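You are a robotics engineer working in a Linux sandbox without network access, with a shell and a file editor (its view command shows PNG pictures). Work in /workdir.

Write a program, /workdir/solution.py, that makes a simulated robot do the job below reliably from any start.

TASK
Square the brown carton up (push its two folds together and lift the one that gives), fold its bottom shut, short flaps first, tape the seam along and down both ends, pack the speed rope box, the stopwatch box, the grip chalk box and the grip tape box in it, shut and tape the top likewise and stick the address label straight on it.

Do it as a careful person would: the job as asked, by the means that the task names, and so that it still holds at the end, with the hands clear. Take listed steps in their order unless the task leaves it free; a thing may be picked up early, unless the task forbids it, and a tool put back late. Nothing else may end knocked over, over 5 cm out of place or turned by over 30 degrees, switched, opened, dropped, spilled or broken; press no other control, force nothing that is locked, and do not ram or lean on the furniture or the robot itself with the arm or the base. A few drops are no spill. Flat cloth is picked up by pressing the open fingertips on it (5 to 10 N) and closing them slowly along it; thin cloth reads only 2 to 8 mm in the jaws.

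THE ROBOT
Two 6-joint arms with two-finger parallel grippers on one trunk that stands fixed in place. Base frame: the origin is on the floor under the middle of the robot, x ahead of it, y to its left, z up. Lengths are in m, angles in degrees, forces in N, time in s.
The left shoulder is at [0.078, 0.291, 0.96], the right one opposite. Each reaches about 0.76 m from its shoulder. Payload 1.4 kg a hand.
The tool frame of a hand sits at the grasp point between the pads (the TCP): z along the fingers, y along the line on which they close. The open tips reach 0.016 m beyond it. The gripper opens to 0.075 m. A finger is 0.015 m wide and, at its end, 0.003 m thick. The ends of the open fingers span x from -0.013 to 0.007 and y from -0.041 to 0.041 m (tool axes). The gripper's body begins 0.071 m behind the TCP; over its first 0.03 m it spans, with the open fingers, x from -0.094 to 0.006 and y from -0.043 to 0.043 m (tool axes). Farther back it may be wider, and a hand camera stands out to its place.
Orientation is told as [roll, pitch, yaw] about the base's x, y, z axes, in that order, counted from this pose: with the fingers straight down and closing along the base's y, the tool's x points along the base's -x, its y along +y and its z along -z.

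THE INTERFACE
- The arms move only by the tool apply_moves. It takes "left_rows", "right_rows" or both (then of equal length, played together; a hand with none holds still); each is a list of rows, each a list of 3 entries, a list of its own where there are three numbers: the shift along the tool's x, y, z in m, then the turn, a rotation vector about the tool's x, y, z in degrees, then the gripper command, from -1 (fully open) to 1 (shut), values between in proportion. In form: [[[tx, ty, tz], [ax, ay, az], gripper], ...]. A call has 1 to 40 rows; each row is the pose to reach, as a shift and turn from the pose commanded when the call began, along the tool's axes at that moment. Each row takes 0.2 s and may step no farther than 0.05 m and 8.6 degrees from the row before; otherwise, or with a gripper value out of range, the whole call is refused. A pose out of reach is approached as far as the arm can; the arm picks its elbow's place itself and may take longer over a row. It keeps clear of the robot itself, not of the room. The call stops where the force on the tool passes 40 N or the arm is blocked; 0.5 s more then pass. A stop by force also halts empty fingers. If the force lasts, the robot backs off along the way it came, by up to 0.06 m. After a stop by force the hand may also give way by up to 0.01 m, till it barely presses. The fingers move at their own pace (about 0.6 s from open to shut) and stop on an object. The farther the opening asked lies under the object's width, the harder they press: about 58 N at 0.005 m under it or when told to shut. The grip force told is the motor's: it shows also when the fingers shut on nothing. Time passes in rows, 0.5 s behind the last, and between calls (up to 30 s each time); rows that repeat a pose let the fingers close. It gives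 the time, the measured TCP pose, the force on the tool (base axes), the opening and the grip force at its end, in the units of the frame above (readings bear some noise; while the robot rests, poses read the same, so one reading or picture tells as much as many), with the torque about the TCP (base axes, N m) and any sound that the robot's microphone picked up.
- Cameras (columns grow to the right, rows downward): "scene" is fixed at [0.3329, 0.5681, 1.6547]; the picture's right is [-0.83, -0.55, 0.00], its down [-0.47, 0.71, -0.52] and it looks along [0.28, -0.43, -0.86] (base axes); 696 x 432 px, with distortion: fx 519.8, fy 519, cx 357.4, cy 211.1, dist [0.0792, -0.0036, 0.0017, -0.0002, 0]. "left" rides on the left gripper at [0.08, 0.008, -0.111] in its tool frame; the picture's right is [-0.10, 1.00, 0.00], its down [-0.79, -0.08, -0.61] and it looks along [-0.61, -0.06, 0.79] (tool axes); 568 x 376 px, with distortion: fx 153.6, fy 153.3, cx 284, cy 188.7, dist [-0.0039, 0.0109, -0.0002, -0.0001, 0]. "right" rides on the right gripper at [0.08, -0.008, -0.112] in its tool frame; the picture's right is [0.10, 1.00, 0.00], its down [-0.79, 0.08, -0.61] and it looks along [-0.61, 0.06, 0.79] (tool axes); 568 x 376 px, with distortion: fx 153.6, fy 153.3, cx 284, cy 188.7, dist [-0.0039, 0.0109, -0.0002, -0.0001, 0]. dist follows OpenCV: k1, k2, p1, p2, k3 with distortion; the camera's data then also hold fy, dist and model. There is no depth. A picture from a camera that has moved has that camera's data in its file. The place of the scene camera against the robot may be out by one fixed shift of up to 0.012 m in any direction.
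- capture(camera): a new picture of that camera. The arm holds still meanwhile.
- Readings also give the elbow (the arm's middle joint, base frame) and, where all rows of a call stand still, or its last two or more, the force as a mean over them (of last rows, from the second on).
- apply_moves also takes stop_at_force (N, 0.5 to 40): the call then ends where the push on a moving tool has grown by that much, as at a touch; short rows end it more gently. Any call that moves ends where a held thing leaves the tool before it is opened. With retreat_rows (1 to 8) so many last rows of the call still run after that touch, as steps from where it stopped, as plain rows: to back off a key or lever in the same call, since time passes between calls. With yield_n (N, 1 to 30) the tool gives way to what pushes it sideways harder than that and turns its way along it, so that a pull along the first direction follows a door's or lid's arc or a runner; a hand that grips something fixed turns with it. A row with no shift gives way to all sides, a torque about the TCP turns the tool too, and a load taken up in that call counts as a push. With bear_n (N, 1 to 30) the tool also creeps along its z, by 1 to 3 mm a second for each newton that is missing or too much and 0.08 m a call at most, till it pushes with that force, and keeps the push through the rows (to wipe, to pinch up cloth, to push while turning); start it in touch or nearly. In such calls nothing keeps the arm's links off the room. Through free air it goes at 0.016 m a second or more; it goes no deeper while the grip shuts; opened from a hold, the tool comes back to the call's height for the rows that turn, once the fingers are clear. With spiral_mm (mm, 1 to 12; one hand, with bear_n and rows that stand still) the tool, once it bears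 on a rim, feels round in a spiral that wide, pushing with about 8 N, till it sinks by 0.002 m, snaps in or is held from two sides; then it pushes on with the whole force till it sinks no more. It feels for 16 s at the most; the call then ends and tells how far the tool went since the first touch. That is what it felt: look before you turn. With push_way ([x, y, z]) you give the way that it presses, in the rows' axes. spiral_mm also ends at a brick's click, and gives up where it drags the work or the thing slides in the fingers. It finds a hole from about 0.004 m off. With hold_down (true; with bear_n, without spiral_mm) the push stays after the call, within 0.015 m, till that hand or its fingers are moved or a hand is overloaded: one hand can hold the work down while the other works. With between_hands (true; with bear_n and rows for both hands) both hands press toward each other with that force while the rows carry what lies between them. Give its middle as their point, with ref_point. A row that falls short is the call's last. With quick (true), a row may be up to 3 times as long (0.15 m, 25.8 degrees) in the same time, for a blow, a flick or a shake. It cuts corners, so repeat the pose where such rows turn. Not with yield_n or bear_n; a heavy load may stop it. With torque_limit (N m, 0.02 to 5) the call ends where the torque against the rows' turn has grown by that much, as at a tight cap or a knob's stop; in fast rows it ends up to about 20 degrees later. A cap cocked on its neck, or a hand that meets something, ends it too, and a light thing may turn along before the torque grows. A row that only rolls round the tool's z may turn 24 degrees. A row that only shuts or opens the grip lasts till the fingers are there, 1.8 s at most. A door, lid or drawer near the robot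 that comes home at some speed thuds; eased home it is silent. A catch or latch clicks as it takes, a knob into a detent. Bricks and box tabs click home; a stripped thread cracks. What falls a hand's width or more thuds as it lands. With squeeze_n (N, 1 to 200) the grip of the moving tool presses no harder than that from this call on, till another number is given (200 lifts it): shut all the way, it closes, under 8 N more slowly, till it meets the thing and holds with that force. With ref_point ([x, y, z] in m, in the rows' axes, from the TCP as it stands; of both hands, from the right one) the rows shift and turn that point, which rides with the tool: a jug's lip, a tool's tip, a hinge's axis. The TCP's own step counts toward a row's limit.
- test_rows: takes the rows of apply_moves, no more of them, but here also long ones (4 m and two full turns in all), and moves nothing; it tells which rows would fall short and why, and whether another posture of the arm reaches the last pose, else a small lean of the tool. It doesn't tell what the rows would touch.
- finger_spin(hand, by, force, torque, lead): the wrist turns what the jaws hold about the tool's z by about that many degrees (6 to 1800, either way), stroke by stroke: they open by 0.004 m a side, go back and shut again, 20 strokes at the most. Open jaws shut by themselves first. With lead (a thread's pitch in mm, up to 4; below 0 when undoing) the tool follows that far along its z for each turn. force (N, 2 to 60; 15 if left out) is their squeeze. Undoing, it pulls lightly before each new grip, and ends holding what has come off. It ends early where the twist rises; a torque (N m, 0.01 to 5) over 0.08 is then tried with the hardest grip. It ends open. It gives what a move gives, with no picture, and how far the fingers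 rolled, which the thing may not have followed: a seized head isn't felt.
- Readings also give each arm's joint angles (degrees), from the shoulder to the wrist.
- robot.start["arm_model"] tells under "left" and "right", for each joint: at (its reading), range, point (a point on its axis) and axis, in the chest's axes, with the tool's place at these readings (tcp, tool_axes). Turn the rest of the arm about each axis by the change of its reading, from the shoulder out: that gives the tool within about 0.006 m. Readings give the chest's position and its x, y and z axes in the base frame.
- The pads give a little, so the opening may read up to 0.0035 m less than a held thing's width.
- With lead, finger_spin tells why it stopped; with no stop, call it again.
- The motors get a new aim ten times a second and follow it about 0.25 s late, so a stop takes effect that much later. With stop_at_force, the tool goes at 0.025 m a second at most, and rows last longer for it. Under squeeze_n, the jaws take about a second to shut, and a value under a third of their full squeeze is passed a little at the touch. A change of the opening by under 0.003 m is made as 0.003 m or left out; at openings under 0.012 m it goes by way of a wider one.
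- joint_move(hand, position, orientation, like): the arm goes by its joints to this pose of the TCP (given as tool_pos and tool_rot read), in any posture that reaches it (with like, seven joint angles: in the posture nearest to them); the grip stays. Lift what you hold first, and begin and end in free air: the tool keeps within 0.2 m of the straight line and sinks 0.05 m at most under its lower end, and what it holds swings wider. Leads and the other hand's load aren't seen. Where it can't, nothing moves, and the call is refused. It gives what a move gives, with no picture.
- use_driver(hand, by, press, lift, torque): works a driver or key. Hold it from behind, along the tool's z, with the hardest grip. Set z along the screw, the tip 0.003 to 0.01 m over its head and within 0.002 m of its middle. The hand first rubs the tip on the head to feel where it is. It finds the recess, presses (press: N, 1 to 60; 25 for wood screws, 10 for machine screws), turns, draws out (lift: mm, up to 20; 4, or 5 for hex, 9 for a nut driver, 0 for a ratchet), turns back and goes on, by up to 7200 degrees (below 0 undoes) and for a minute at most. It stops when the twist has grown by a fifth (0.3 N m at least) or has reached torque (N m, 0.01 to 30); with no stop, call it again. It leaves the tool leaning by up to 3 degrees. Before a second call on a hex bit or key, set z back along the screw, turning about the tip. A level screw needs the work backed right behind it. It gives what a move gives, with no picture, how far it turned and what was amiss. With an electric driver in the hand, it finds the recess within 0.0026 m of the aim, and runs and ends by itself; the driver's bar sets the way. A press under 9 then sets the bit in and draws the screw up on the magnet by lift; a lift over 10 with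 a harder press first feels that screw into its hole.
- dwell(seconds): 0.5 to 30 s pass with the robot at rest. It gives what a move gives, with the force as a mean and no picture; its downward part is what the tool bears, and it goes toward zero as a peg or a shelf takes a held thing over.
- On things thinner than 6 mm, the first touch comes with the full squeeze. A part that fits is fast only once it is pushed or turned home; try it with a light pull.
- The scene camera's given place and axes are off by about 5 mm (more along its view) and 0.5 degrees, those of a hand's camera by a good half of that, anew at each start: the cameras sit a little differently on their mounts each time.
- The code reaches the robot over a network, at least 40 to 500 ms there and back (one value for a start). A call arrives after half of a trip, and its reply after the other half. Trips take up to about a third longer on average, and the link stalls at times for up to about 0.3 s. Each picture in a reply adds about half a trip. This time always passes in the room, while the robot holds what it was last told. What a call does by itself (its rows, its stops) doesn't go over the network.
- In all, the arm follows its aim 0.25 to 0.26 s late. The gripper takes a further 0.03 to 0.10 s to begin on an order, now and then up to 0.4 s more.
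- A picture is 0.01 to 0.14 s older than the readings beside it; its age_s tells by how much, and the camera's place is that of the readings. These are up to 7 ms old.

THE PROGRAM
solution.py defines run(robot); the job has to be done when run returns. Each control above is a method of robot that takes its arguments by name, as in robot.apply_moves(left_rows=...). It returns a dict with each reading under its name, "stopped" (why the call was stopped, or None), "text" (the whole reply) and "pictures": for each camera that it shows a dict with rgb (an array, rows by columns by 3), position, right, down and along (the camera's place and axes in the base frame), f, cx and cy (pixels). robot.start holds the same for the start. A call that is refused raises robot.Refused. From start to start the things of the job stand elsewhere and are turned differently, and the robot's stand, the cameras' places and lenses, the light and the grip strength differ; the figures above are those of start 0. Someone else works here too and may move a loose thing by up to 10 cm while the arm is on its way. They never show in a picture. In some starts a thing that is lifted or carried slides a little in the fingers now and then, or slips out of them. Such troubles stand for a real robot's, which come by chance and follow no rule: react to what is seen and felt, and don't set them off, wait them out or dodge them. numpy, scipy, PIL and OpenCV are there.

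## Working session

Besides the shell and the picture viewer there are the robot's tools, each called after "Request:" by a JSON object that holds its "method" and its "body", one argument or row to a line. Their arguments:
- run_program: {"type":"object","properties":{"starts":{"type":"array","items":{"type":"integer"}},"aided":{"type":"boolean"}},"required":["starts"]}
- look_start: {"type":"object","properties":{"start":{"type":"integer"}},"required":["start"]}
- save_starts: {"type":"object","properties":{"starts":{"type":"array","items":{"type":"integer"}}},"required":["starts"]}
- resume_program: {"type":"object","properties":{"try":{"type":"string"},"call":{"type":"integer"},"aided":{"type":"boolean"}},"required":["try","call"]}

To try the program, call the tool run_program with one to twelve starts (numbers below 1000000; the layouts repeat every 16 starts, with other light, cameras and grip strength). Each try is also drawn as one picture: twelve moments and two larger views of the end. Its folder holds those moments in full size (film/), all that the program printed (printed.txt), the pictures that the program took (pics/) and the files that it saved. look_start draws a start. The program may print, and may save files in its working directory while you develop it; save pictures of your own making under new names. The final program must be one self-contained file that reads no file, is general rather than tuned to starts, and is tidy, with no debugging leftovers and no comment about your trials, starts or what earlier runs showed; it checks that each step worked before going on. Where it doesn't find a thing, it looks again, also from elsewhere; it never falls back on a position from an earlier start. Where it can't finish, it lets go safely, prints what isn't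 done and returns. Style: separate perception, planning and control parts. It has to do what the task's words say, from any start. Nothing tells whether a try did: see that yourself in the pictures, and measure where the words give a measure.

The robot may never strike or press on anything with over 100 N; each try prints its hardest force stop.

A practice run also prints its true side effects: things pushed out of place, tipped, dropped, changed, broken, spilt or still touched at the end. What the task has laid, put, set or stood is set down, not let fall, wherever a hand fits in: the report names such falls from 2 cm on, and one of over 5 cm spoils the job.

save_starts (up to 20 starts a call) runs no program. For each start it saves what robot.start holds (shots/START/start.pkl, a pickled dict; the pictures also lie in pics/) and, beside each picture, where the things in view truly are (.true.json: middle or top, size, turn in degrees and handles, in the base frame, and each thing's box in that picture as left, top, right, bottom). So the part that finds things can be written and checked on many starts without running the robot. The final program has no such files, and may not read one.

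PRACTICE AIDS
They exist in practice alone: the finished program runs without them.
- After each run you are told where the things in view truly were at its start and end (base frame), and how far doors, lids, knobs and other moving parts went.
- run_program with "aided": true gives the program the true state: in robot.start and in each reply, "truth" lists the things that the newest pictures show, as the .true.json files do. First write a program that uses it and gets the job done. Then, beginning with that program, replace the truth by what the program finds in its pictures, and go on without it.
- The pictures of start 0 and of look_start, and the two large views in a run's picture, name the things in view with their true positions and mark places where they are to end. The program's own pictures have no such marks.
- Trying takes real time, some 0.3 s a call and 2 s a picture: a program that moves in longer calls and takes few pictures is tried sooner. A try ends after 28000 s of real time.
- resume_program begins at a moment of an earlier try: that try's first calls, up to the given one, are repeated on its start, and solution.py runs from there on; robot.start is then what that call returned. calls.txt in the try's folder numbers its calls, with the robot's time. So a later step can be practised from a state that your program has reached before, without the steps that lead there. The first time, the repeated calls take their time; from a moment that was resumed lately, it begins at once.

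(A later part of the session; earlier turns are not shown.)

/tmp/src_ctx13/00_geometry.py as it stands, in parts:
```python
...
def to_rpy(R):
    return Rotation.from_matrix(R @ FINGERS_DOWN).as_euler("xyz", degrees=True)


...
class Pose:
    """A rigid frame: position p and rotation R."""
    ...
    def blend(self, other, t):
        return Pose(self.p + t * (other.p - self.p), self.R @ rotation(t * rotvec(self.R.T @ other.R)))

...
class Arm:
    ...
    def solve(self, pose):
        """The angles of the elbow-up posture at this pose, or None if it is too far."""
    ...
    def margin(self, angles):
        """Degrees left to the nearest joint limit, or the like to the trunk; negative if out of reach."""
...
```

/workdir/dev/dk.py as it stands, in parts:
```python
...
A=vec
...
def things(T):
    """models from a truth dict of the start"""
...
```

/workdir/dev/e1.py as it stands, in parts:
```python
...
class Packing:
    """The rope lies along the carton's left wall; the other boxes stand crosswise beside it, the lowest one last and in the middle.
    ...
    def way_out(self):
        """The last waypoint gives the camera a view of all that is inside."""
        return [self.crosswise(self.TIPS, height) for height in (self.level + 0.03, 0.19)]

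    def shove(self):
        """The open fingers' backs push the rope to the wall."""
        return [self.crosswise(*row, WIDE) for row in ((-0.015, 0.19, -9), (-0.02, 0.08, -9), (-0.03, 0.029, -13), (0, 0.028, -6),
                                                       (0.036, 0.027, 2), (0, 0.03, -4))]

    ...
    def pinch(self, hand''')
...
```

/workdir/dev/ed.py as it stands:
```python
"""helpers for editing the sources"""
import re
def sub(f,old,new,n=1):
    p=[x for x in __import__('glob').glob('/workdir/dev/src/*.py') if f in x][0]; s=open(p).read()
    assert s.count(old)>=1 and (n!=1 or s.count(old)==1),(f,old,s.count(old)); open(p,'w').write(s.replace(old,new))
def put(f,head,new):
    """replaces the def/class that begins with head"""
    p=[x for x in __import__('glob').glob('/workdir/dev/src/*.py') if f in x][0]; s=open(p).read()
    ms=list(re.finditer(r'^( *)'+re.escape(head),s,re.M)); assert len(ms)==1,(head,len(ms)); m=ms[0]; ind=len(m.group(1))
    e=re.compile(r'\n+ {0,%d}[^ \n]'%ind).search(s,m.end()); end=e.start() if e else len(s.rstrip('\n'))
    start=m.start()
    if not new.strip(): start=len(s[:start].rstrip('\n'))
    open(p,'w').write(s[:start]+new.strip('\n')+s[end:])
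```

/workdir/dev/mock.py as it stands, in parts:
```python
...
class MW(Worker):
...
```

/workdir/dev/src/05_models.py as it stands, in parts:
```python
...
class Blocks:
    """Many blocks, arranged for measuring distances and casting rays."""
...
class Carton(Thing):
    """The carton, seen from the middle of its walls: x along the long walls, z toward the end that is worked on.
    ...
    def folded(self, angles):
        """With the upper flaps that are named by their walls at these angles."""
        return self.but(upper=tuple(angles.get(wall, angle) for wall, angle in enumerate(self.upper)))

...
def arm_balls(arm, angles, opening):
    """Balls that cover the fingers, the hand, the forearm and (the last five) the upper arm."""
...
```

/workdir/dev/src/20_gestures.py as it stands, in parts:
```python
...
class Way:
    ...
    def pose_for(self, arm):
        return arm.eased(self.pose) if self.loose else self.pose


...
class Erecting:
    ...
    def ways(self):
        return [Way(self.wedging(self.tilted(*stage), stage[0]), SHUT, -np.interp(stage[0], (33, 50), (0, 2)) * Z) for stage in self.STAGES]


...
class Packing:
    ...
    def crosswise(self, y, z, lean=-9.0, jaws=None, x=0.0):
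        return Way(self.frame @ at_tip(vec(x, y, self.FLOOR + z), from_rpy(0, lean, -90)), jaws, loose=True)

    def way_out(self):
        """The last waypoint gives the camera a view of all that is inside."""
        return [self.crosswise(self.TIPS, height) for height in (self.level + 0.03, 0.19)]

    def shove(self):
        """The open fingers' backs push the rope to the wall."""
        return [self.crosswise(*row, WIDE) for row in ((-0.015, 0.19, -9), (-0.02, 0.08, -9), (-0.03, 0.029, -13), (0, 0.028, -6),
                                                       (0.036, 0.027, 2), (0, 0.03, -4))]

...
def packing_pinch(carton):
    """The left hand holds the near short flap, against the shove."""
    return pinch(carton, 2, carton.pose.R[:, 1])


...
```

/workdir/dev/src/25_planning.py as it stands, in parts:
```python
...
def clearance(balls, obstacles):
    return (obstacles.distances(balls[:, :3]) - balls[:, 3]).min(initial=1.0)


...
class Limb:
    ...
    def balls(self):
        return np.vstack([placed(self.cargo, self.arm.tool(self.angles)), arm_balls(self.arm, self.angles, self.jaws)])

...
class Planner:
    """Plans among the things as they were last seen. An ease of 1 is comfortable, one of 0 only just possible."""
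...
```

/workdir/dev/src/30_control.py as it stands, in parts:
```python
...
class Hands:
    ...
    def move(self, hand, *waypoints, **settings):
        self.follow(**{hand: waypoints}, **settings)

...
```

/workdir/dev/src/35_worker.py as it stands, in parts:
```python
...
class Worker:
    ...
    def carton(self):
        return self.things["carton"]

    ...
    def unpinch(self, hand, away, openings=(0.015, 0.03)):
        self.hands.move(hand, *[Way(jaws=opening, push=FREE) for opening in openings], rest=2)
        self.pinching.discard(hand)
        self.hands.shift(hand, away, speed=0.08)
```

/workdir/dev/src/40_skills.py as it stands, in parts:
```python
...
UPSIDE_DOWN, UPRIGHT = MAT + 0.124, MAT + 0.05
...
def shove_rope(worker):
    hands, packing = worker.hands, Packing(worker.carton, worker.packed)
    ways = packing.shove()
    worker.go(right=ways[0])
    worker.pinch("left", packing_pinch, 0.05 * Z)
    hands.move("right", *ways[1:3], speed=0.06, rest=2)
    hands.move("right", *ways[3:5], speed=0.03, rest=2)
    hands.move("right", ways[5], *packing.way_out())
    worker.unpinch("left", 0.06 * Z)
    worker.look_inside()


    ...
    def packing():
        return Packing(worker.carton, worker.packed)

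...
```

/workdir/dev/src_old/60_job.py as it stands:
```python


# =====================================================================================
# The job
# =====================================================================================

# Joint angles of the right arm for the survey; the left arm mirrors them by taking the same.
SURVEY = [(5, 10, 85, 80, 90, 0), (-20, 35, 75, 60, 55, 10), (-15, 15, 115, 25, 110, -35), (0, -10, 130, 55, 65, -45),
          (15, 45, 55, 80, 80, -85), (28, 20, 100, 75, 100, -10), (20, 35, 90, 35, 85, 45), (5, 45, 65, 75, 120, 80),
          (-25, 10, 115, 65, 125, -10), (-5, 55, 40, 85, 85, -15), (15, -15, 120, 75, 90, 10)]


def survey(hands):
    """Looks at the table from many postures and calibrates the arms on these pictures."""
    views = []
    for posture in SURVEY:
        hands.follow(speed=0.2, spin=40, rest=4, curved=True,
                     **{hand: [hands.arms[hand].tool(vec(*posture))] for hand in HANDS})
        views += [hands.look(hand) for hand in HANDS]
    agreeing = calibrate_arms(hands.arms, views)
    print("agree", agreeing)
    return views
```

```bash
cd /workdir/dev; cat src/35_worker.py src/60_job.py
```

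```text
# =====================================================================================
# Control: going about, looking, taking and setting down
# =====================================================================================

# Joint angles for the survey, the same for both arms.
SURVEY = [(5, 10, 85, 80, 90, 0), (-20, 35, 75, 60, 55, 10), (-15, 15, 115, 25, 110, -35), (0, -10, 130, 55, 65, -45),
          (15, 45, 55, 80, 80, -85), (28, 20, 100, 75, 100, -10), (20, 35, 90, 35, 85, 45), (5, 45, 65, 75, 120, 80),
          (-25, 10, 115, 65, 125, -10), (-5, 55, 40, 85, 85, -15), (15, -15, 120, 75, 90, 10), (-15, 10, 85, 65, 90, 0)]


class Cargo:
    """A thing in the jaws, in the tool's frame, with the opening that it gave and the place that it was taken from."""

    def __init__(self, name, origin, grasp, width):
        self.name, self.origin, self.width = name, origin, width
        self.thing = origin.but(pose=grasp.inverse())

    @property
    def grasp(self):
        return self.thing.pose.inverse()


class Worker:
    """Joins eyes, plans and hands, and keeps what is known of the things."""

    def __init__(self, robot):
        self.hands, self.things = Hands(robot), {}
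        self.planner = Planner(self.hands.arms, self.things)
        self.cargo, self.pinching, self.first_seen, self.packed = {}, set(), {}, {}
        self.lens, self.neutral = {}, {}

    @property
    def carton(self):
        return self.things["carton"]

    def idle(self, hand):
        return hand not in self.cargo and hand not in self.pinching and not self.hands.push[hand].any()

    def until(self, done, act, what, tries=3):
        """Acts until it is seen to be done; picks itself up after mishaps."""
        for _ in range(tries):
            if done():
                return
            try:
                act()
            except Failed as mishap:
                print(f"While trying to {what}: {mishap}")
                self.recover()
        if not done():
            raise Failed(f"could not {what}")

    def recover(self):
        """Takes the hands off everything but what they still carry, and looks at the carton and at anything dropped."""
        dropped = []
        for hand in HANDS:
            if hand in self.cargo and not self.holds(hand):
                cargo, tool = self.cargo[hand], self.hands.pose(hand)
                dropped.append(cargo.name)
                self.release(hand, cargo.origin.put(*tool.at(cargo.thing.pose.p)[:2], (tool @ cargo.thing.pose).yaw))
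            with contextlib.suppress(Failed):
                self.back_off(hand)
        with contextlib.suppress(Failed):
            self.look("carton", *self.carton.likely_upsets(), flaps=self.carton.loose_flaps())
            for name in dropped:
                thing = self.look(name)
                if isinstance(thing, Box) and self.carton.surrounds(thing.pose.p):
                    self.stow(thing)

    def back_off(self, hand):
        hands = self.hands
        hands.move(hand, Way(push=FREE))
        hands.relieve(hand)
        if hand not in self.cargo:
            hands.load[hand] = None
            self.pinching.discard(hand)
            if hands.opening(hand) > 0.001:
                hands.set_jaws(hand, min(WIDE, hands.opening(hand) + 0.012))
        tool = hands.target(hand)
        if tool.p[2] < 0.98:
            hands.move(hand, Way(tool) + (0.05 * Z - 0.03 * tool.R[:, 2]), speed=0.06)

    # ---- free motion

    def limbs(self):
        hands = self.hands
        return {hand: Limb(hands.arms[hand], hands.aim[hand], hands.jaws[hand] if hand not in self.cargo else self.cargo[hand].width,
                           thing_balls(self.cargo[hand].thing) if hand in self.cargo else NOTHING) for hand in HANDS}

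    def go(self, **ways):
        """Takes the hands through free air to these waypoints; an idle hand makes room."""
        hands = self.hands
        goals = {hand: hands.reach(hand, way.pose_for(hands.arms[hand])) for hand, way in ways.items()}
        limbs = self.limbs()
        plan, slack = self.planner.routes(limbs, goals)
        for hand in set(HANDS) - set(ways):
            crowded = apart(limbs[hand].balls(), limbs[OTHER[hand]].at(goals[OTHER[hand]]).balls()) < 0.06
            if (slack < 0 or crowded) and self.idle(hand) and abs(limbs[hand].angles - PARK).max() > 1:
                roomy = self.planner.routes(limbs, {hand: PARK, **goals})
                plan, slack = roomy if roomy[1] > min(slack, 0) - 0.005 else (plan, slack)
        if slack < -0.035:
            raise Failed("there is no free way for the hands")
        for hand, postures in plan:
            path = [Way(hands.arms[hand].tool(posture), push=FREE) for posture in postures]
            jaws = ways[hand].jaws if hand in ways and hand not in self.cargo else None
            hands.move(hand, *path, Way(jaws=jaws), curved=True, speed=0.12 if hand in self.cargo else 0.2, spin=40, rest=2)

    def take_posture(self, **postures):
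        self.go(**{hand: Way(self.hands.arms[hand].tool(posture)) for hand, posture in postures.items()})

    def park(self, *hands):
        self.take_posture(**dict.fromkeys(hands, PARK))

    # ---- looking

    def survey(self):
        """Looks at the table from many postures, calibrates the arms and finds all things."""
        hands, views = self.hands, []
        for posture in SURVEY:
            hands.follow(speed=0.2, spin=40, rest=4, curved=True, **{hand: [hands.arms[hand].tool(vec(*posture))] for hand in HANDS})
            views += [hands.picture(hand) for hand in HANDS]
        self.stock(views)

    def stock(self, views):
        for view in views:
            self.lens[view.name] = copy.copy(view)
            self.lens[view.name].clear_to = np.where(view.hidden, 0, 9).astype(np.float32)
        for hand in HANDS:
            self.neutral[hand] = np.median(np.vstack([view.table_tints() for view in views if view.name == hand]), 0)
        for view in views:
            view.balance(self.neutral[view.name])
        self.things.update(take_stock(self.hands.arms, views))
        for hand in HANDS:
            self.hands.aim_at_rest(hand)
        self.first_seen = dict(self.things)

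    def picture(self, hand):
        view = self.hands.picture(hand)
        view.balance(self.neutral[hand])
        return view

    def view(self, hand, points, hiding, earlier=(), facing=None):
        """A picture of these points; an idle hand first goes where it sees them well, and otherwise than the earlier views."""
        if self.idle(hand):
            limbs = self.limbs()
            posture = self.planner.lookout(limbs[hand], limbs[OTHER[hand]], self.lens[hand], points, hiding,
                                           [view.pose.p for view in earlier], facing)
            if posture is not limbs[hand].angles:
                self.take_posture(**{hand: posture})
        return self.picture(hand)

    def in_sight(self, name):
        """All other things that may hide the named one."""
        held = [cargo.thing.but(pose=self.hands.pose(hand) @ cargo.thing.pose) for hand, cargo in self.cargo.items() if cargo.name != name]
        return self.planner.others(name) + held + [box.but(pose=self.carton.pose @ box.pose) for box in self.packed.values()]

    def look(self, name, *guesses, hands=HANDS, views=(), flaps=None):
        """Finds a thing anew, at one of the guesses or around the first, and looks again from elsewhere until it has."""
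        guesses, views = guesses or (self.things[name],), list(views)
        self.things[name] = guesses[0]
        for extent, turns in ((0.12, 30), (0.12, 30), (0.2, 90), (0.35, 180)):
            known = self.in_sight(name)
            for hand in hands if not views or extent > 0.12 else ():
                views.append(self.view(hand, guesses[0].corners(), hulls(known), views))
            found = self.identify(name, guesses, views, known, extent, turns, flaps)
            if found:
                self.things[name] = found
                return found
            views, hands = (views, HANDS) if extent > 0.12 else ([], hands)
        raise Failed(f"the {name} is nowhere to be seen")

    def identify(self, name, guesses, views, known, extent, turns, flaps):
        found = recognise(guesses, views, known, extent, turns)
        return fit_carton(found, views, known, flaps or {}) if found and name == "carton" else found

    def confirm(self, name, *hands):
        """Makes sure, from where the hands are about to take hold, that the thing has not been moved."""
        before, poses = self.things[name], [self.hands.target(hand) for hand in hands]
        found = self.look(name, hands=hands, views=[self.picture(hand) for hand in hands])
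        distance, angle = found.pose.gap(before.pose)
        if distance > 0.015 or angle > 10:
            raise Failed(f"the {name} has been moved")
        if any(pose.gap(self.hands.target(hand))[0] > 0.001 for hand, pose in zip(hands, poses)):
            self.go(**{hand: Way(pose) for hand, pose in zip(hands, poses)})
        return found

    def check_cargo(self, hand, views):
        """Takes over how the thing lies in the jaws, and returns the grasp."""
        cargo = self.cargo[hand]
        found = fit_in_hand(cargo.thing, self.hands.pose(hand), views, hulls(self.in_sight(cargo.name)))
        if not self.holds(hand):
            raise Failed(f"the {cargo.name} has slipped out of the fingers")
        if found.support > found.SUPPORT:
            cargo.thing = found
        return cargo.grasp

    def sees_tape(self):
        """Whether the tape is seen to run along the seam and well down both end walls."""
        carton, hiding = self.carton, hulls(self.in_sight("carton"))
        views = [self.view(hand, tape_track(carton, stretch)[0].reshape(-1, 3), hiding, facing=carton.pose.R @ facing)
                 for hand, stretch, facing in (("right", (0.105, 0.15), X), ("left", (-0.15, 0.1), unit(Z - X)))]
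        carton = self.look("carton", views=views)
        return self.judge_tape(carton, views, hiding)

    def judge_tape(self, carton, views, hiding):
        return True

    def look_inside(self):
        """Finds out, from above, how the packed boxes lie."""
        views = [self.picture("right"), self.view("left", self.carton.corners(), [])]
        carton = self.look("carton", hands=["left"], views=views)
        self.packed = self.judge_inside(carton, views, self.packed)

    def judge_inside(self, carton, views, packed):
        return fit_contents(carton, views, packed)

    def finish(self):
        """Sets down whatever is still held, and takes the hands clear."""
        for hand in HANDS:
            with contextlib.suppress(Failed):
                if not self.idle(hand):
                    self.back_off(hand)
                if hand in self.cargo:
                    self.put_back(hand)
        with contextlib.suppress(Failed):
            self.park(*HANDS)

    # ---- taking and setting down

    def holds(self, hand):
        return self.hands.opening(hand) > 0.5 * self.cargo[hand].width

    def descend(self, hand, pose, back, within=0.002):
        """Brings the hand exactly to a pose, from this far back."""
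        hands = self.hands
        hands.move(hand, Way(pose) + back, rest=2)
        hands.settle(hand, within=within)
        hands.move(hand, pose, speed=0.05, rest=2)
        if -hands.lag(hand) @ unit(back) > 0.008 or np.linalg.norm(hands.lag(hand)) > 0.016:
            raise Failed("the fingers met something")

    def pick(self, hand, name, grasp, width, squeeze, back=Z):
        """Takes hold of a thing; the grasp is a waypoint in its frame."""
        self.go(**{hand: Way(self.things[name].pose @ grasp.pose, grasp.jaws) + 0.09 * back})
        thing = self.confirm(name, hand)
        self.descend(hand, thing.pose @ grasp.pose, 0.04 * back, 0.006 if isinstance(thing, Box) else 0.002)
        opening = self.hands.grip(hand, squeeze)
        if not width - 0.005 < opening < width + 0.012:
            raise Failed(f"the fingers did not get hold of the {name}")
        self.cargo[hand], self.things[name] = Cargo(name, thing, grasp.pose, opening), None
        self.hands.load[hand] = thing.WEIGHT, grasp.pose.local(thing.CENTRE_OF_MASS)

    def release(self, hand, thing):
        self.things[self.cargo.pop(hand).name], self.hands.load[hand] = thing, None

    def stow(self, box):
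        """From now on the box belongs to the carton's contents."""
        self.packed[box.name], self.things[box.name] = box.but(pose=self.carton.pose.inverse() @ box.pose), None

    def set_down(self, hand, thing, jaws):
        """Lowers what the hand holds from just above this place, lets go of it and rises."""
        hands, pose = self.hands, thing.pose @ self.cargo[hand].grasp
        hands.lower(hand, Way(pose + 0.002 * Z))
        self.release(hand, thing)
        hands.move(hand, hands.target(hand) - 0.002 * Z, Way(jaws=jaws), rest=4)
        hands.move(hand, Way(hands.target(hand)) + 0.07 * Z)

    def carry(self, hand, thing, jaws):
        """Carries what the hand holds to this place, low over the table, and sets it down."""
        self.hands.shift(hand, 0.03 * Z)
        self.go(**{hand: Way(thing.pose @ self.cargo[hand].grasp) + 0.03 * Z})
        self.set_down(hand, thing, jaws)

    def put_back(self, hand):
        self.carry(hand, self.cargo[hand].origin, min(WIDE, self.cargo[hand].width + 0.03))

    def pinch(self, hand, pose_on, back, jaws=0.05, squeeze=30):
        """Takes hold of a flap at pose_on(carton)."""
        self.go(**{hand: Way(pose_on(self.carton), jaws) + back})
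        self.hands.move(hand, pose_on(self.carton), speed=0.06, rest=2)
        self.close_on_flap(hand, squeeze)

    def close_on_flap(self, hand, squeeze, widest=0.01):
        self.pinching.add(hand)
        if not 0.001 < self.hands.grip(hand, squeeze) < widest:
            raise Failed("the fingers did not get hold of the flap")

    def unpinch(self, hand, away, openings=(0.015, 0.03)):
        self.hands.move(hand, *[Way(jaws=opening, push=FREE) for opening in openings], rest=2)
        self.pinching.discard(hand)
        self.hands.shift(hand, away, speed=0.08)


# =====================================================================================
# The job as a whole
# =====================================================================================

STEPS = (("finding the things", Worker.survey), ("squaring the carton up", square_up), ("folding the bottom shut", fold_bottom),
         ("taping the bottom", tape_seam), ("turning the carton over", turn_over), ("packing the boxes", pack),
         ("folding the top shut", fold_top), ("taping the top", tape_seam), ("putting the tape gun back", return_gun),
         ("sticking the label on", stick_label))


def run(robot):
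    worker = Worker(robot)
    for k, (_, step) in enumerate(STEPS):
        try:
            step(worker)
        except Exception as trouble:
            print(f"Stopped: {trouble}. Not done: {', '.join(what for what, _ in STEPS[k:])}.")
            break
    worker.finish()
```

```bash
cd /workdir/dev; export OMP_NUM_THREADS=1 OPENBLAS_NUM_THREADS=1; cat > g1.py <<'E'
from mock import *
w=MW(3); A=w.hands.arms
names=['f']*14+['b']*12+['cam']*2+['b2','b3','b4','cuff','cw']+['fa']*6+['ua']*5
def pairs(a,b):
    radii = [balls[:, 3] + 0.04 * (np.arange(len(balls)) >= len(balls) - 5) for balls in (a,b)]
    D=np.linalg.norm(a[:,None,:3]-b[:,:3],axis=-1)-radii[0][:,None]-radii[1]
    i,j=np.unravel_index(D.argmin(),D.shape); return f'{names[i]}{i}-{names[j]}{j} {D.min()*1e3:.0f}'
for pos in ((0.42,-0.18),(0.42,-0.26),(0.46,-0.1),(0.46,-0.22)):
  c=Carton(Pose((*pos,UPRIGHT)),90,lower=(90,)*4).folded({1:-62,3:-62}); P=Packing(c)
  for label,pose in [(f'near off {o} lean {l} side {s}',pinch(c,2,s*c.pose.R[:,1],0,o,l)) for s in (1,) for o in (0.04,0.06) for l in (45,60,75)]+[(f'long off {o} lean {l}',pinch(c,1,-c.pose.R[:,0],-62,o,l)) for o in (0.06,0.083) for l in (0,30,45,68)]:
    ql=A['left'].solve(pose); 
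    if ql is None: print(pos,label,'no'); continue
    L=arm_balls(A['left'],ql,0)
    print(pos,label,f'm {A["left"].margin(ql):.0f}',[pairs(L,arm_balls(A['right'],A['right'].solve(wy.pose_for(A['right'])),WIDE)) for wy in P.shove()[:5:2]])
E
python g1.py
```

```text
(0.42, -0.18) near off 0.04 lean 45 side 1 m 37 ['b17-f12 26', 'b17-cw32 37', 'b17-cw32 24']
(0.42, -0.18) near off 0.04 lean 60 side 1 m 35 ['b17-cam26 34', 'b25-cam26 31', 'b25-cam26 13']
(0.42, -0.18) near off 0.04 lean 75 side 1 m 32 ['b17-cam26 44', 'b25-cam26 25', 'b25-cam26 7']
(0.42, -0.18) near off 0.06 lean 45 side 1 m 37 ['b17-cam26 33', 'b25-cam26 44', 'b25-cam26 22']
(0.42, -0.18) near off 0.06 lean 60 side 1 m 35 ['b17-cam26 33', 'b25-cam26 41', 'b25-cam26 14']
(0.42, -0.18) near off 0.06 lean 75 side 1 m 32 ['b17-cam26 49', 'b25-cam26 38', 'b25-cam26 12']
(0.42, -0.18) long off 0.06 lean 0 m 32 ['b18-cam26 105', 'f9-cam26 31', 'f11-cam26 11']
(0.42, -0.18) long off 0.06 lean 30 m 15 ['b14-cam26 114', 'f7-cam26 33', 'f11-cam26 29']
(0.42, -0.18) long off 0.06 lean 45 m 9 ['b14-cam26 123', 'f7-cam26 31', 'f9-cam26 34']
(0.42, -0.18) long off 0.06 lean 68 m 1 ['b14-cam26 140', 'f7-cam26 31', 'f8-cam26 35']
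(0.42, -0.18) long off 0.083 lean 0 m 26 ['b14-cam26 104', 'f11-cam26 45', 'f13-cam26 21']
(0.42, -0.18) long off 0.083 lean 30 m 8 ['b14-cam26 119', 'f8-cam26 51', 'f11-cam26 46']
(0.42, -0.18) long off 0.083 lean 45 m 3 ['b14-cam26 132', 'f7-cam26 49', 'f8-cam26 52']
(0.42, -0.18) long off 0.083 lean 68 m -2 ['cam26-ua43 149', 'f7-cam26 48', 'f7-cam26 52']
(0.42, -0.26) near off 0.04 lean 45 side 1 m 37 ['b17-f12 26', 'b17-cw32 37', 'b17-cw32 24']
(0.42, -0.26) near off 0.04 lean 60 side 1 m 35 ['b17-cam26 34', 'b25-cam26 31', 'b25-cam26 13']
(0.42, -0.26) near off 0.04 lean 75 side 1 m 32 ['b17-cam26 44', 'b25-cam26 25', 'b25-cam26 7']
(0.42, -0.26) near off 0.06 lean 45 side 1 m 37 ['b17-cam26 33', 'b25-cam26 44', 'b25-cam26 22']
(0.42, -0.26) near off 0.06 lean 60 side 1 m 35 ['b17-cam26 33', 'b25-cam26 41', 'b25-cam26 14']
(0.42, -0.26) near off 0.06 lean 75 side 1 m 32 ['b17-cam26 49', 'b25-cam26 38', 'b25-cam26 12']
(0.42, -0.26) long off 0.06 lean 0 m 32 ['b18-cam26 105', 'f9-cam26 31', 'f11-cam26 11']
(0.42, -0.26) long off 0.06 lean 30 m 15 ['b14-cam26 114', 'f7-cam26 33', 'f11-cam26 29']
(0.42, -0.26) long off 0.06 lean 45 m 9 ['b14-cam26 123', 'f7-cam26 31', 'f9-cam26 34']
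(0.42, -0.26) long off 0.06 lean 68 m 3 ['cam26-ua43 108', 'f7-cam26 31', 'f8-cam26 35']
(0.42, -0.26) long off 0.083 lean 0 m 26 ['b14-cam26 104', 'f11-cam26 45', 'f13-cam26 21']
(0.42, -0.26) long off 0.083 lean 30 m 8 ['b14-cam26 119', 'f8-cam26 51', 'f11-cam26 46']
(0.42, -0.26) long off 0.083 lean 45 m 3 ['cam26-ua43 118', 'f7-cam26 49', 'f8-cam26 52']
(0.42, -0.26) long off 0.083 lean 68 m -0 ['cam26-ua43 95', 'f7-cam26 48', 'f7-cam26 52']
(0.46, -0.1) near off 0.04 lean 45 side 1 m 46 ['b17-f12 26', 'b17-cw32 37', 'b25-cam26 -0']
(0.46, -0.1) near off 0.04 lean 60 side 1 m 45 ['b17-cam26 32', 'b25-cam26 31', 'b25-cam26 -12']
(0.46, -0.1) near off 0.04 lean 75 side 1 m 36 ['b17-cam26 43', 'b25-cam26 25', 'b25-cam26 -14']
(0.46, -0.1) near off 0.06 lean 45 side 1 m 46 ['b17-cam26 31', 'b25-cam26 44', 'b25-cam26 2']
(0.46, -0.1) near off 0.06 lean 60 side 1 m 44 ['b17-cam26 32', 'b25-cam26 41', 'b25-cam26 -0']
(0.46, -0.1) near off 0.06 lean 75 side 1 m 34 ['b17-cam26 49', 'b25-cam26 38', 'b25-cam26 3']
(0.46, -0.1) long off 0.06 lean 0 m 31 ['b18-cam26 106', 'f9-cam26 31', 'f9-cam26 20']
(0.46, -0.1) long off 0.06 lean 30 m 26 ['b14-cam26 115', 'f7-cam26 33', 'f9-cam26 24']
(0.46, -0.1) long off 0.06 lean 45 m 20 ['b14-cam26 123', 'f7-cam26 31', 'f9-cam26 26']
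(0.46, -0.1) long off 0.06 lean 68 m -1 ['b14-cam26 140', 'f7-cam26 31', 'f8-cam26 26']
(0.46, -0.1) long off 0.083 lean 0 m 32 ['b14-cam26 107', 'f11-cam26 45', 'f11-cam26 26']
(0.46, -0.1) long off 0.083 lean 30 m 20 ['b14-cam26 120', 'f8-cam26 51', 'f9-cam26 35']
(0.46, -0.1) long off 0.083 lean 45 m 14 ['b14-cam26 132', 'f7-cam26 49', 'f8-cam26 36']
(0.46, -0.1) long off 0.083 lean 68 m -4 ['f7-f7 149', 'f7-cam26 48', 'f8-cam26 37']
(0.46, -0.22) near off 0.04 lean 45 side 1 m 46 ['b17-f12 26', 'b17-cw32 37', 'b17-cw32 24']
(0.46, -0.22) near off 0.04 lean 60 side 1 m 45 ['b17-cam26 34', 'b25-cam26 31', 'b25-cam26 13']
(0.46, -0.22) near off 0.04 lean 75 side 1 m 43 ['b17-cam26 44', 'b25-cam26 25', 'b25-cam26 7']
(0.46, -0.22) near off 0.06 lean 45 side 1 m 46 ['b17-cam26 33', 'b25-cam26 44', 'b25-cam26 22']
(0.46, -0.22) near off 0.06 lean 60 side 1 m 45 ['b17-cam26 33', 'b25-cam26 41', 'b25-cam26 14']
(0.46, -0.22) near off 0.06 lean 75 side 1 m 43 ['b17-cam26 49', 'b25-cam26 38', 'b25-cam26 12']
(0.46, -0.22) long off 0.06 lean 0 m 40 ['b18-cam26 105', 'f9-cam26 31', 'f11-cam26 11']
(0.46, -0.22) long off 0.06 lean 30 m 26 ['b14-cam26 114', 'f7-cam26 33', 'f11-cam26 29']
(0.46, -0.22) long off 0.06 lean 45 m 21 ['b14-cam26 123', 'f7-cam26 31', 'f9-cam26 34']
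(0.46, -0.22) long off 0.06 lean 68 m 10 ['b14-cam26 140', 'f7-cam26 31', 'f8-cam26 35']
(0.46, -0.22) long off 0.083 lean 0 m 37 ['b14-cam26 104', 'f11-cam26 45', 'f13-cam26 21']
(0.46, -0.22) long off 0.083 lean 30 m 20 ['b14-cam26 119', 'f8-cam26 51', 'f11-cam26 46']
(0.46, -0.22) long off 0.083 lean 45 m 14 ['b14-cam26 132', 'f7-cam26 49', 'f8-cam26 52']
(0.46, -0.22) long off 0.083 lean 68 m 6 ['cam26-ua43 142', 'f7-cam26 48', 'f7-cam26 52']
```

```bash
cd /workdir/dev; export OMP_NUM_THREADS=1 OPENBLAS_NUM_THREADS=1; python mock.py '[2,3]' -v; grep -n "def shove_rope" -A11 src/40_skills.py | head -3
```

```text
== 2 ok calls 476 rows 5269 pics 103 20s
   bring/squa (0.40,-0.12,-110) 0.9 stand/crea (0.46,-0.06,-90) 1.0 bring/need (0.49,-0.07,-33) 1.0 lay_g/gun_ tape(0.46,-0.43,58) 1.0 bring/tumb (0.45,-0.07,-0) 1.0 tumbl/tumb (0.45,-0.07,-0) 1.0 tumbl/tumb (0.46,-0.07,-42) 1.0 bring/pack (0.42,-0.22,-0) 1.0 act/hand rope(0.38,0.01,0) 1.0 [slack shove_rope:699 -20] act/hand chalk(0.38,0.01,0) 1.0 act/hand tape(0.38,0.01,0) 1.0 act/hand stopwatch(0.38,0.01,0) 1.0 bring/need (0.50,-0.07,-33) 0.7 bring/crea (0.50,-0.07,-0) 1.0
   shove_rope:700 apart -31; take_label:770 label feeder r -29
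== 3 ok calls 492 rows 5438 pics 107 23s
   bring/squa (0.46,-0.10,-103) 0.7 stand/crea (0.46,-0.06,-90) 1.0 bring/need (0.49,-0.07,-33) 1.0 lay_g/gun_ tape(0.46,-0.42,58) 1.0 bring/tumb (0.45,-0.07,-0) 1.0 tumbl/tumb (0.45,-0.07,-0) 1.0 tumbl/tumb (0.46,-0.07,-42) 1.0 bring/pack (0.42,-0.17,-0) 1.0 act/hand rope(0.39,0.07,0) 1.0 [slack shove_rope:699 -20] act/hand chalk(0.39,0.07,0) 1.0 act/hand chalk(0.39,0.07,0) 1.0 ferry/need chalk(0.67,-0.07,-16) 1.0 act/hand chalk(0.39,0.07,0) 1.0 [slack ferry:635 -44] [slack ferry:635 -14] act/hand tape(0.39,0.07,0) 1.0 act/hand stopwatch(0.39,0.07,0) 1.0 bring/need (0.52,-0.10,-33) 0.9 bring/crea (0.50,-0.10,-0) 1.0
   shove_rope:700 apart -22; take_label:770 label feeder r -29
695:def shove_rope(worker):
696-    hands, packing = worker.hands, Packing(worker.carton, worker.packed)
697-    ways = packing.shove()
```

```bash
cd /workdir/dev; export OMP_NUM_THREADS=1 OPENBLAS_NUM_THREADS=1; cat > g1.py <<'E'
from mock import *
w=MW(3); A=w.hands.arms
names=['f']*14+['b']*12+['cam']*2+['b2','b3','b4','cuff','cw']+['fa']*6+['ua']*5
def pairs(a,b):
    radii = [balls[:, 3] + 0.04 * (np.arange(len(balls)) >= len(balls) - 5) for balls in (a,b)]
    D=np.linalg.norm(a[:,None,:3]-b[:,:3],axis=-1)-radii[0][:,None]-radii[1]
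    i,j=np.unravel_index(D.argmin(),D.shape); return round(D.min()*1e3),f'{names[i]}{i}-{names[j]}{j}'
for pos in ((0.42,-0.18),(0.46,-0.12)):
  c=Carton(Pose((*pos,UPRIGHT)),90,lower=(90,)*4).folded({1:-62,3:-62}); P=Packing(c)
  for dx in (0,0.015):
   ws=[wy.pose_for(A['right'])+dx*X for wy in P.shove()+P.way_out()]
   Rs=[arm_balls(A['right'],A['right'].solve(a.blend(b,t)),WIDE) for a,b in zip(ws,ws[1:]) for t in np.linspace(0,1,8)]
   for o,l in ((0.04,45),(0.06,45),(0.06,60),(0.065,70)):
    pose=pinch(c,2,c.pose.R[:,1],0,o,l)
    L=arm_balls(A['left'],A['left'].solve(pose),0)
    L2=arm_balls(A['left'],A['left'].solve(pose+(0.02*Z-0.04*pose.R[:,2])),0.05)
    hull=Blocks(c.hull())
    print(pos,dx,o,l,min(pairs(L,R) for R in Rs),pairs(L2,Rs[0]), 'carton',round(clearance(L[14:],hull)*1e3),round(clearance(L2,hull)*1e3))
E
python g1.py
```

```text
(0.42, -0.18) 0 0.04 45 (6, 'b25-cam26') (9, 'b17-cam26') carton 34 26
(0.42, -0.18) 0 0.06 45 (6, 'b21-cam26') (6, 'b17-cam26') carton 48 27
(0.42, -0.18) 0 0.06 60 (6, 'b17-cam26') (22, 'b17-cam26') carton 39 25
(0.42, -0.18) 0 0.065 70 (12, 'b17-cam26') (45, 'b17-cam26') carton 35 27
(0.42, -0.18) 0.015 0.04 45 (21, 'b25-cam26') (23, 'b17-cam26') carton 34 26
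(0.42, -0.18) 0.015 0.06 45 (21, 'b21-cam26') (21, 'b17-cam26') carton 48 27
(0.42, -0.18) 0.015 0.06 60 (21, 'b17-cam26') (34, 'b17-cam26') carton 39 25
(0.42, -0.18) 0.015 0.065 70 (26, 'b17-cam26') (54, 'b17-cam26') carton 35 27
(0.46, -0.12) 0 0.04 45 (6, 'b25-cam26') (9, 'b17-cam26') carton 34 26
(0.46, -0.12) 0 0.06 45 (6, 'b21-cam26') (6, 'b17-cam26') carton 48 27
(0.46, -0.12) 0 0.06 60 (6, 'b17-cam26') (22, 'b17-cam26') carton 39 25
(0.46, -0.12) 0 0.065 70 (12, 'b17-cam26') (45, 'b17-cam26') carton 35 27
(0.46, -0.12) 0.015 0.04 45 (21, 'b25-cam26') (23, 'b17-cam26') carton 34 26
(0.46, -0.12) 0.015 0.06 45 (21, 'b21-cam26') (21, 'b17-cam26') carton 48 27
(0.46, -0.12) 0.015 0.06 60 (21, 'b17-cam26') (34, 'b17-cam26') carton 39 25
(0.46, -0.12) 0.015 0.065 70 (26, 'b17-cam26') (54, 'b17-cam26') carton 35 27
```

```bash
cd /workdir/dev; export OMP_NUM_THREADS=1 OPENBLAS_NUM_THREADS=1; cat > e1.py <<'E'
from ed import *
sub('40_',"""    worker.go(right=ways[0])
    worker.pinch("left", packing_pinch, 0.05 * Z)
""","""    worker.pinch("left", packing_pinch, 0.05 * Z)
    worker.go(right=ways[0])
""")
sub('40_',"""    hands.move("right", ways[5], *packing.way_out())
    worker.unpinch("left", 0.06 * Z)
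""","""    hands.move("right", ways[5], *packing.way_out(0.012))
    worker.unpinch("left", 0.04 * Z + 0.04 * worker.carton.pose.R[:, 1])
""")
put('20_','def way_out(','''    def way_out(self, x=0.0):
        """The last waypoint gives the camera a view of all that is inside."""
        return [self.crosswise(self.TIPS, height, x=x) for height in (self.level + 0.03, 0.19)]''')
put('20_','def shove(','''    def shove(self):
        """The open fingers' backs push the rope to the wall."""
        rows = ((-0.015, 0.19, -9), (-0.02, 0.08, -9), (-0.03, 0.029, -13), (0, 0.028, -6), (0.036, 0.027, 2), (0, 0.03, -4))
        return [self.crosswise(*row, WIDE, 0.012) for row in rows]''')
sub('20_',"return pinch(carton, 2, carton.pose.R[:, 1])","return pinch(carton, 2, carton.pose.R[:, 1], 0, 0.055, 55)")
E
python e1.py; python mock.py '[2,1]' -v
```

```text
== 2 ok calls 474 rows 5241 pics 103 19s
   bring/squa (0.40,-0.12,-110) 0.9 stand/crea (0.46,-0.06,-90) 1.0 bring/need (0.49,-0.07,-33) 1.0 lay_g/gun_ tape(0.46,-0.43,58) 1.0 bring/tumb (0.45,-0.07,-0) 1.0 tumbl/tumb (0.45,-0.07,-0) 1.0 tumbl/tumb (0.46,-0.07,-42) 1.0 bring/pack (0.42,-0.22,-0) 1.0 act/hand rope(0.38,0.01,0) 1.0 act/hand chalk(0.38,0.01,0) 1.0 act/hand tape(0.38,0.01,0) 1.0 act/hand stopwatch(0.38,0.01,0) 1.0 bring/need (0.50,-0.07,-33) 0.7 bring/crea (0.50,-0.07,-0) 1.0
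   take_label:770 label feeder r -29
While trying to pack the grip tape box: could not bring the grip tape box within reach
== 1 FAIL Failed('could not bring the grip tape box within reach') until:52 < hand_over:667 < take_box:671 < <lambda>:742 < until:47 calls 369 rows 3596 pics 84 26s
   bring/squa (0.44,-0.18,-105) 0.3 stand/crea (0.46,-0.07,-90) 1.0 bring/need (0.46,-0.07,-33) 1.0 lay_g/gun_ tape(0.46,-0.46,46) 0.6 bring/tumb (0.42,-0.09,-0) 1.0 tumbl/tumb (0.42,-0.09,-0) 1.0 tumbl/tumb (0.43,-0.09,-42) 1.0 bring/pack (0.42,-0.26,-0) 1.0 act/hand rope(0.38,-0.03,0) 1.0 act/hand chalk(0.38,-0.03,0) 1.0 act/hand tape(0.38,-0.03,0) 1.0 ferry/need tape(0.64,-0.13,-95) 1.0 act/hand tape(0.38,-0.03,0) 1.0 ferry/need tape(0.63,-0.17,-95) 1.0 act/hand tape(0.38,-0.03,0) 1.0 ferry/need tape(0.64,-0.21,-95) 1.0 act/hand tape(0.38,-0.03,0) 1.0 ferry/need tape(0.63,-0.23,-95) 1.0 act/hand tape(0.38,-0.03,0) 1.0 ferry/need tape(0.63,-0.24,-95) 1.0 act/hand tape(0.38,-0.03,0) 1.0 ferry/need tape(0.63,-0.25,-95) 1.0 act/hand tape(0.38,-0.03,0) 1.0 ferry/need tape(0.63,-0.26,-95) 1.0 act/hand tape(0.38,-0.03,0) 1.0 ferry/need tape(0.63,-0.27,-95) 1.0
   
```

```bash
cd /workdir/dev; export OMP_NUM_THREADS=1 OPENBLAS_NUM_THREADS=1; cat > g2.py <<'E'
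from mock import *
import sys
w=MW(int(sys.argv[1]))
for n,t in w.things.items(): print(n, np.round(t.pose.p,3), round(t.pose.yaw))
_h=Planner.box_holds
def bh(s,name):
    r=_h(s,name); b=s.things[name]; print(name,np.round(b.pose.p,3),round(b.pose.yaw),[(round(sc,2),h,np.round(to_rpy((g.pose).R)).astype(int).tolist()) for sc,h,g in r[:4]]); return r
Planner.box_holds=bh
try:
    for what,step in STEPS[1:6]: step(w)
except BaseException as e: print(repr(e))
E
grep -n "^def " src/00_geometry.py | tr '\n' ' '; python g2.py 1
```

```text
28:def vec(*values): 32:def unit(v): 36:def wrap(angle, period=360.0): 40:def cosd(angle): 44:def sind(angle): 48:def atand(y, x): 52:def rx(a): 57:def ry(a): 62:def rz(a): 67:def rotation(rotvec): 71:def rotvec(R): 75:def from_rpy(roll, pitch, yaw): 79:def to_rpy(R): 83:def axes(z, x): carton [ 0.457 -0.223  0.729] -72
mat [ 0.434 -0.182  0.721] -1
tape gun [ 0.494 -0.583  0.749] -7
label feeder [ 0.715 -0.393  0.756] -8
speed rope box [0.376 0.226 0.738] 162
grip chalk box [0.463 0.117 0.738] -38
grip tape box [ 0.627 -0.084  0.737] -95
stopwatch box [0.363 0.1   0.734] 105
placard [ 0.699 -0.005  0.72 ] 4
speed rope box [0.376 0.226 0.738] 162 [(1.0, 'left', [0, 0, 180]), (0.88, 'left', [0, 15, 180]), (0.88, 'left', [0, -15, 180]), (0.8, 'left', [0, 0, 170])]
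grip chalk box [0.463 0.117 0.738] -38 [(1.0, 'left', [0, 0, 0]), (0.88, 'left', [0, -15, 0]), (0.8, 'left', [0, 0, -10]), (0.8, 'left', [0, 0, 10])]
grip tape box [ 0.627 -0.084  0.737] -95 [(np.float64(0.65), 'right', [10, 15, 3]), (0.51, 'right', [-12, -34, -173]), (0.47, 'right', [-21, -14, -175]), (0.43, 'right', [0, -45, 170])]
grip tape box [ 0.635 -0.133  0.739] -95 [(0.68, 'right', [10, 15, 3]), (0.59, 'right', [-11, -25, -175]), (0.51, 'right', [-12, -34, -173]), (0.47, 'right', [-21, -14, -175])]
grip tape box [ 0.632 -0.169  0.739] -95 [(0.8, 'right', [10, 0, 0]), (0.68, 'right', [10, 15, 3]), (0.6, 'right', [-20, 0, 180]), (0.59, 'right', [-11, -25, -175])]
grip tape box [ 0.639 -0.21   0.739] -95 [(0.8, 'right', [10, 0, 0]), (0.6, 'right', [-20, 0, 180]), (np.float64(0.47), 'right', [10, 15, 3]), (np.float64(0.45), 'right', [10, 15, -7])]
grip tape box [ 0.63  -0.228  0.739] -95 [(0.8, 'right', [10, 0, 0]), (0.68, 'right', [-10, -15, -177]), (0.6, 'right', [-10, 0, -170]), (0.6, 'right', [10, 0, 10])]
grip tape box [ 0.632 -0.241  0.739] -95 [(0.8, 'right', [10, 0, 0]), (0.68, 'right', [-10, -15, -177]), (0.6, 'right', [-10, 0, -170]), (0.6, 'right', [10, 0, 10])]
grip tape box [ 0.634 -0.252  0.739] -95 [(0.8, 'right', [10, 0, 0]), (0.68, 'right', [-10, -15, -177]), (0.6, 'right', [-10, 0, -170]), (0.6, 'right', [10, 0, 10])]
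grip tape box [ 0.634 -0.26   0.739] -95 [(0.8, 'right', [10, 0, 0]), (0.68, 'right', [-10, -15, -177]), (0.6, 'right', [-10, 0, -170]), (0.6, 'right', [10, 0, 10])]
While trying to pack the grip tape box: could not bring the grip tape box within reach
RuntimeError('recover')
```

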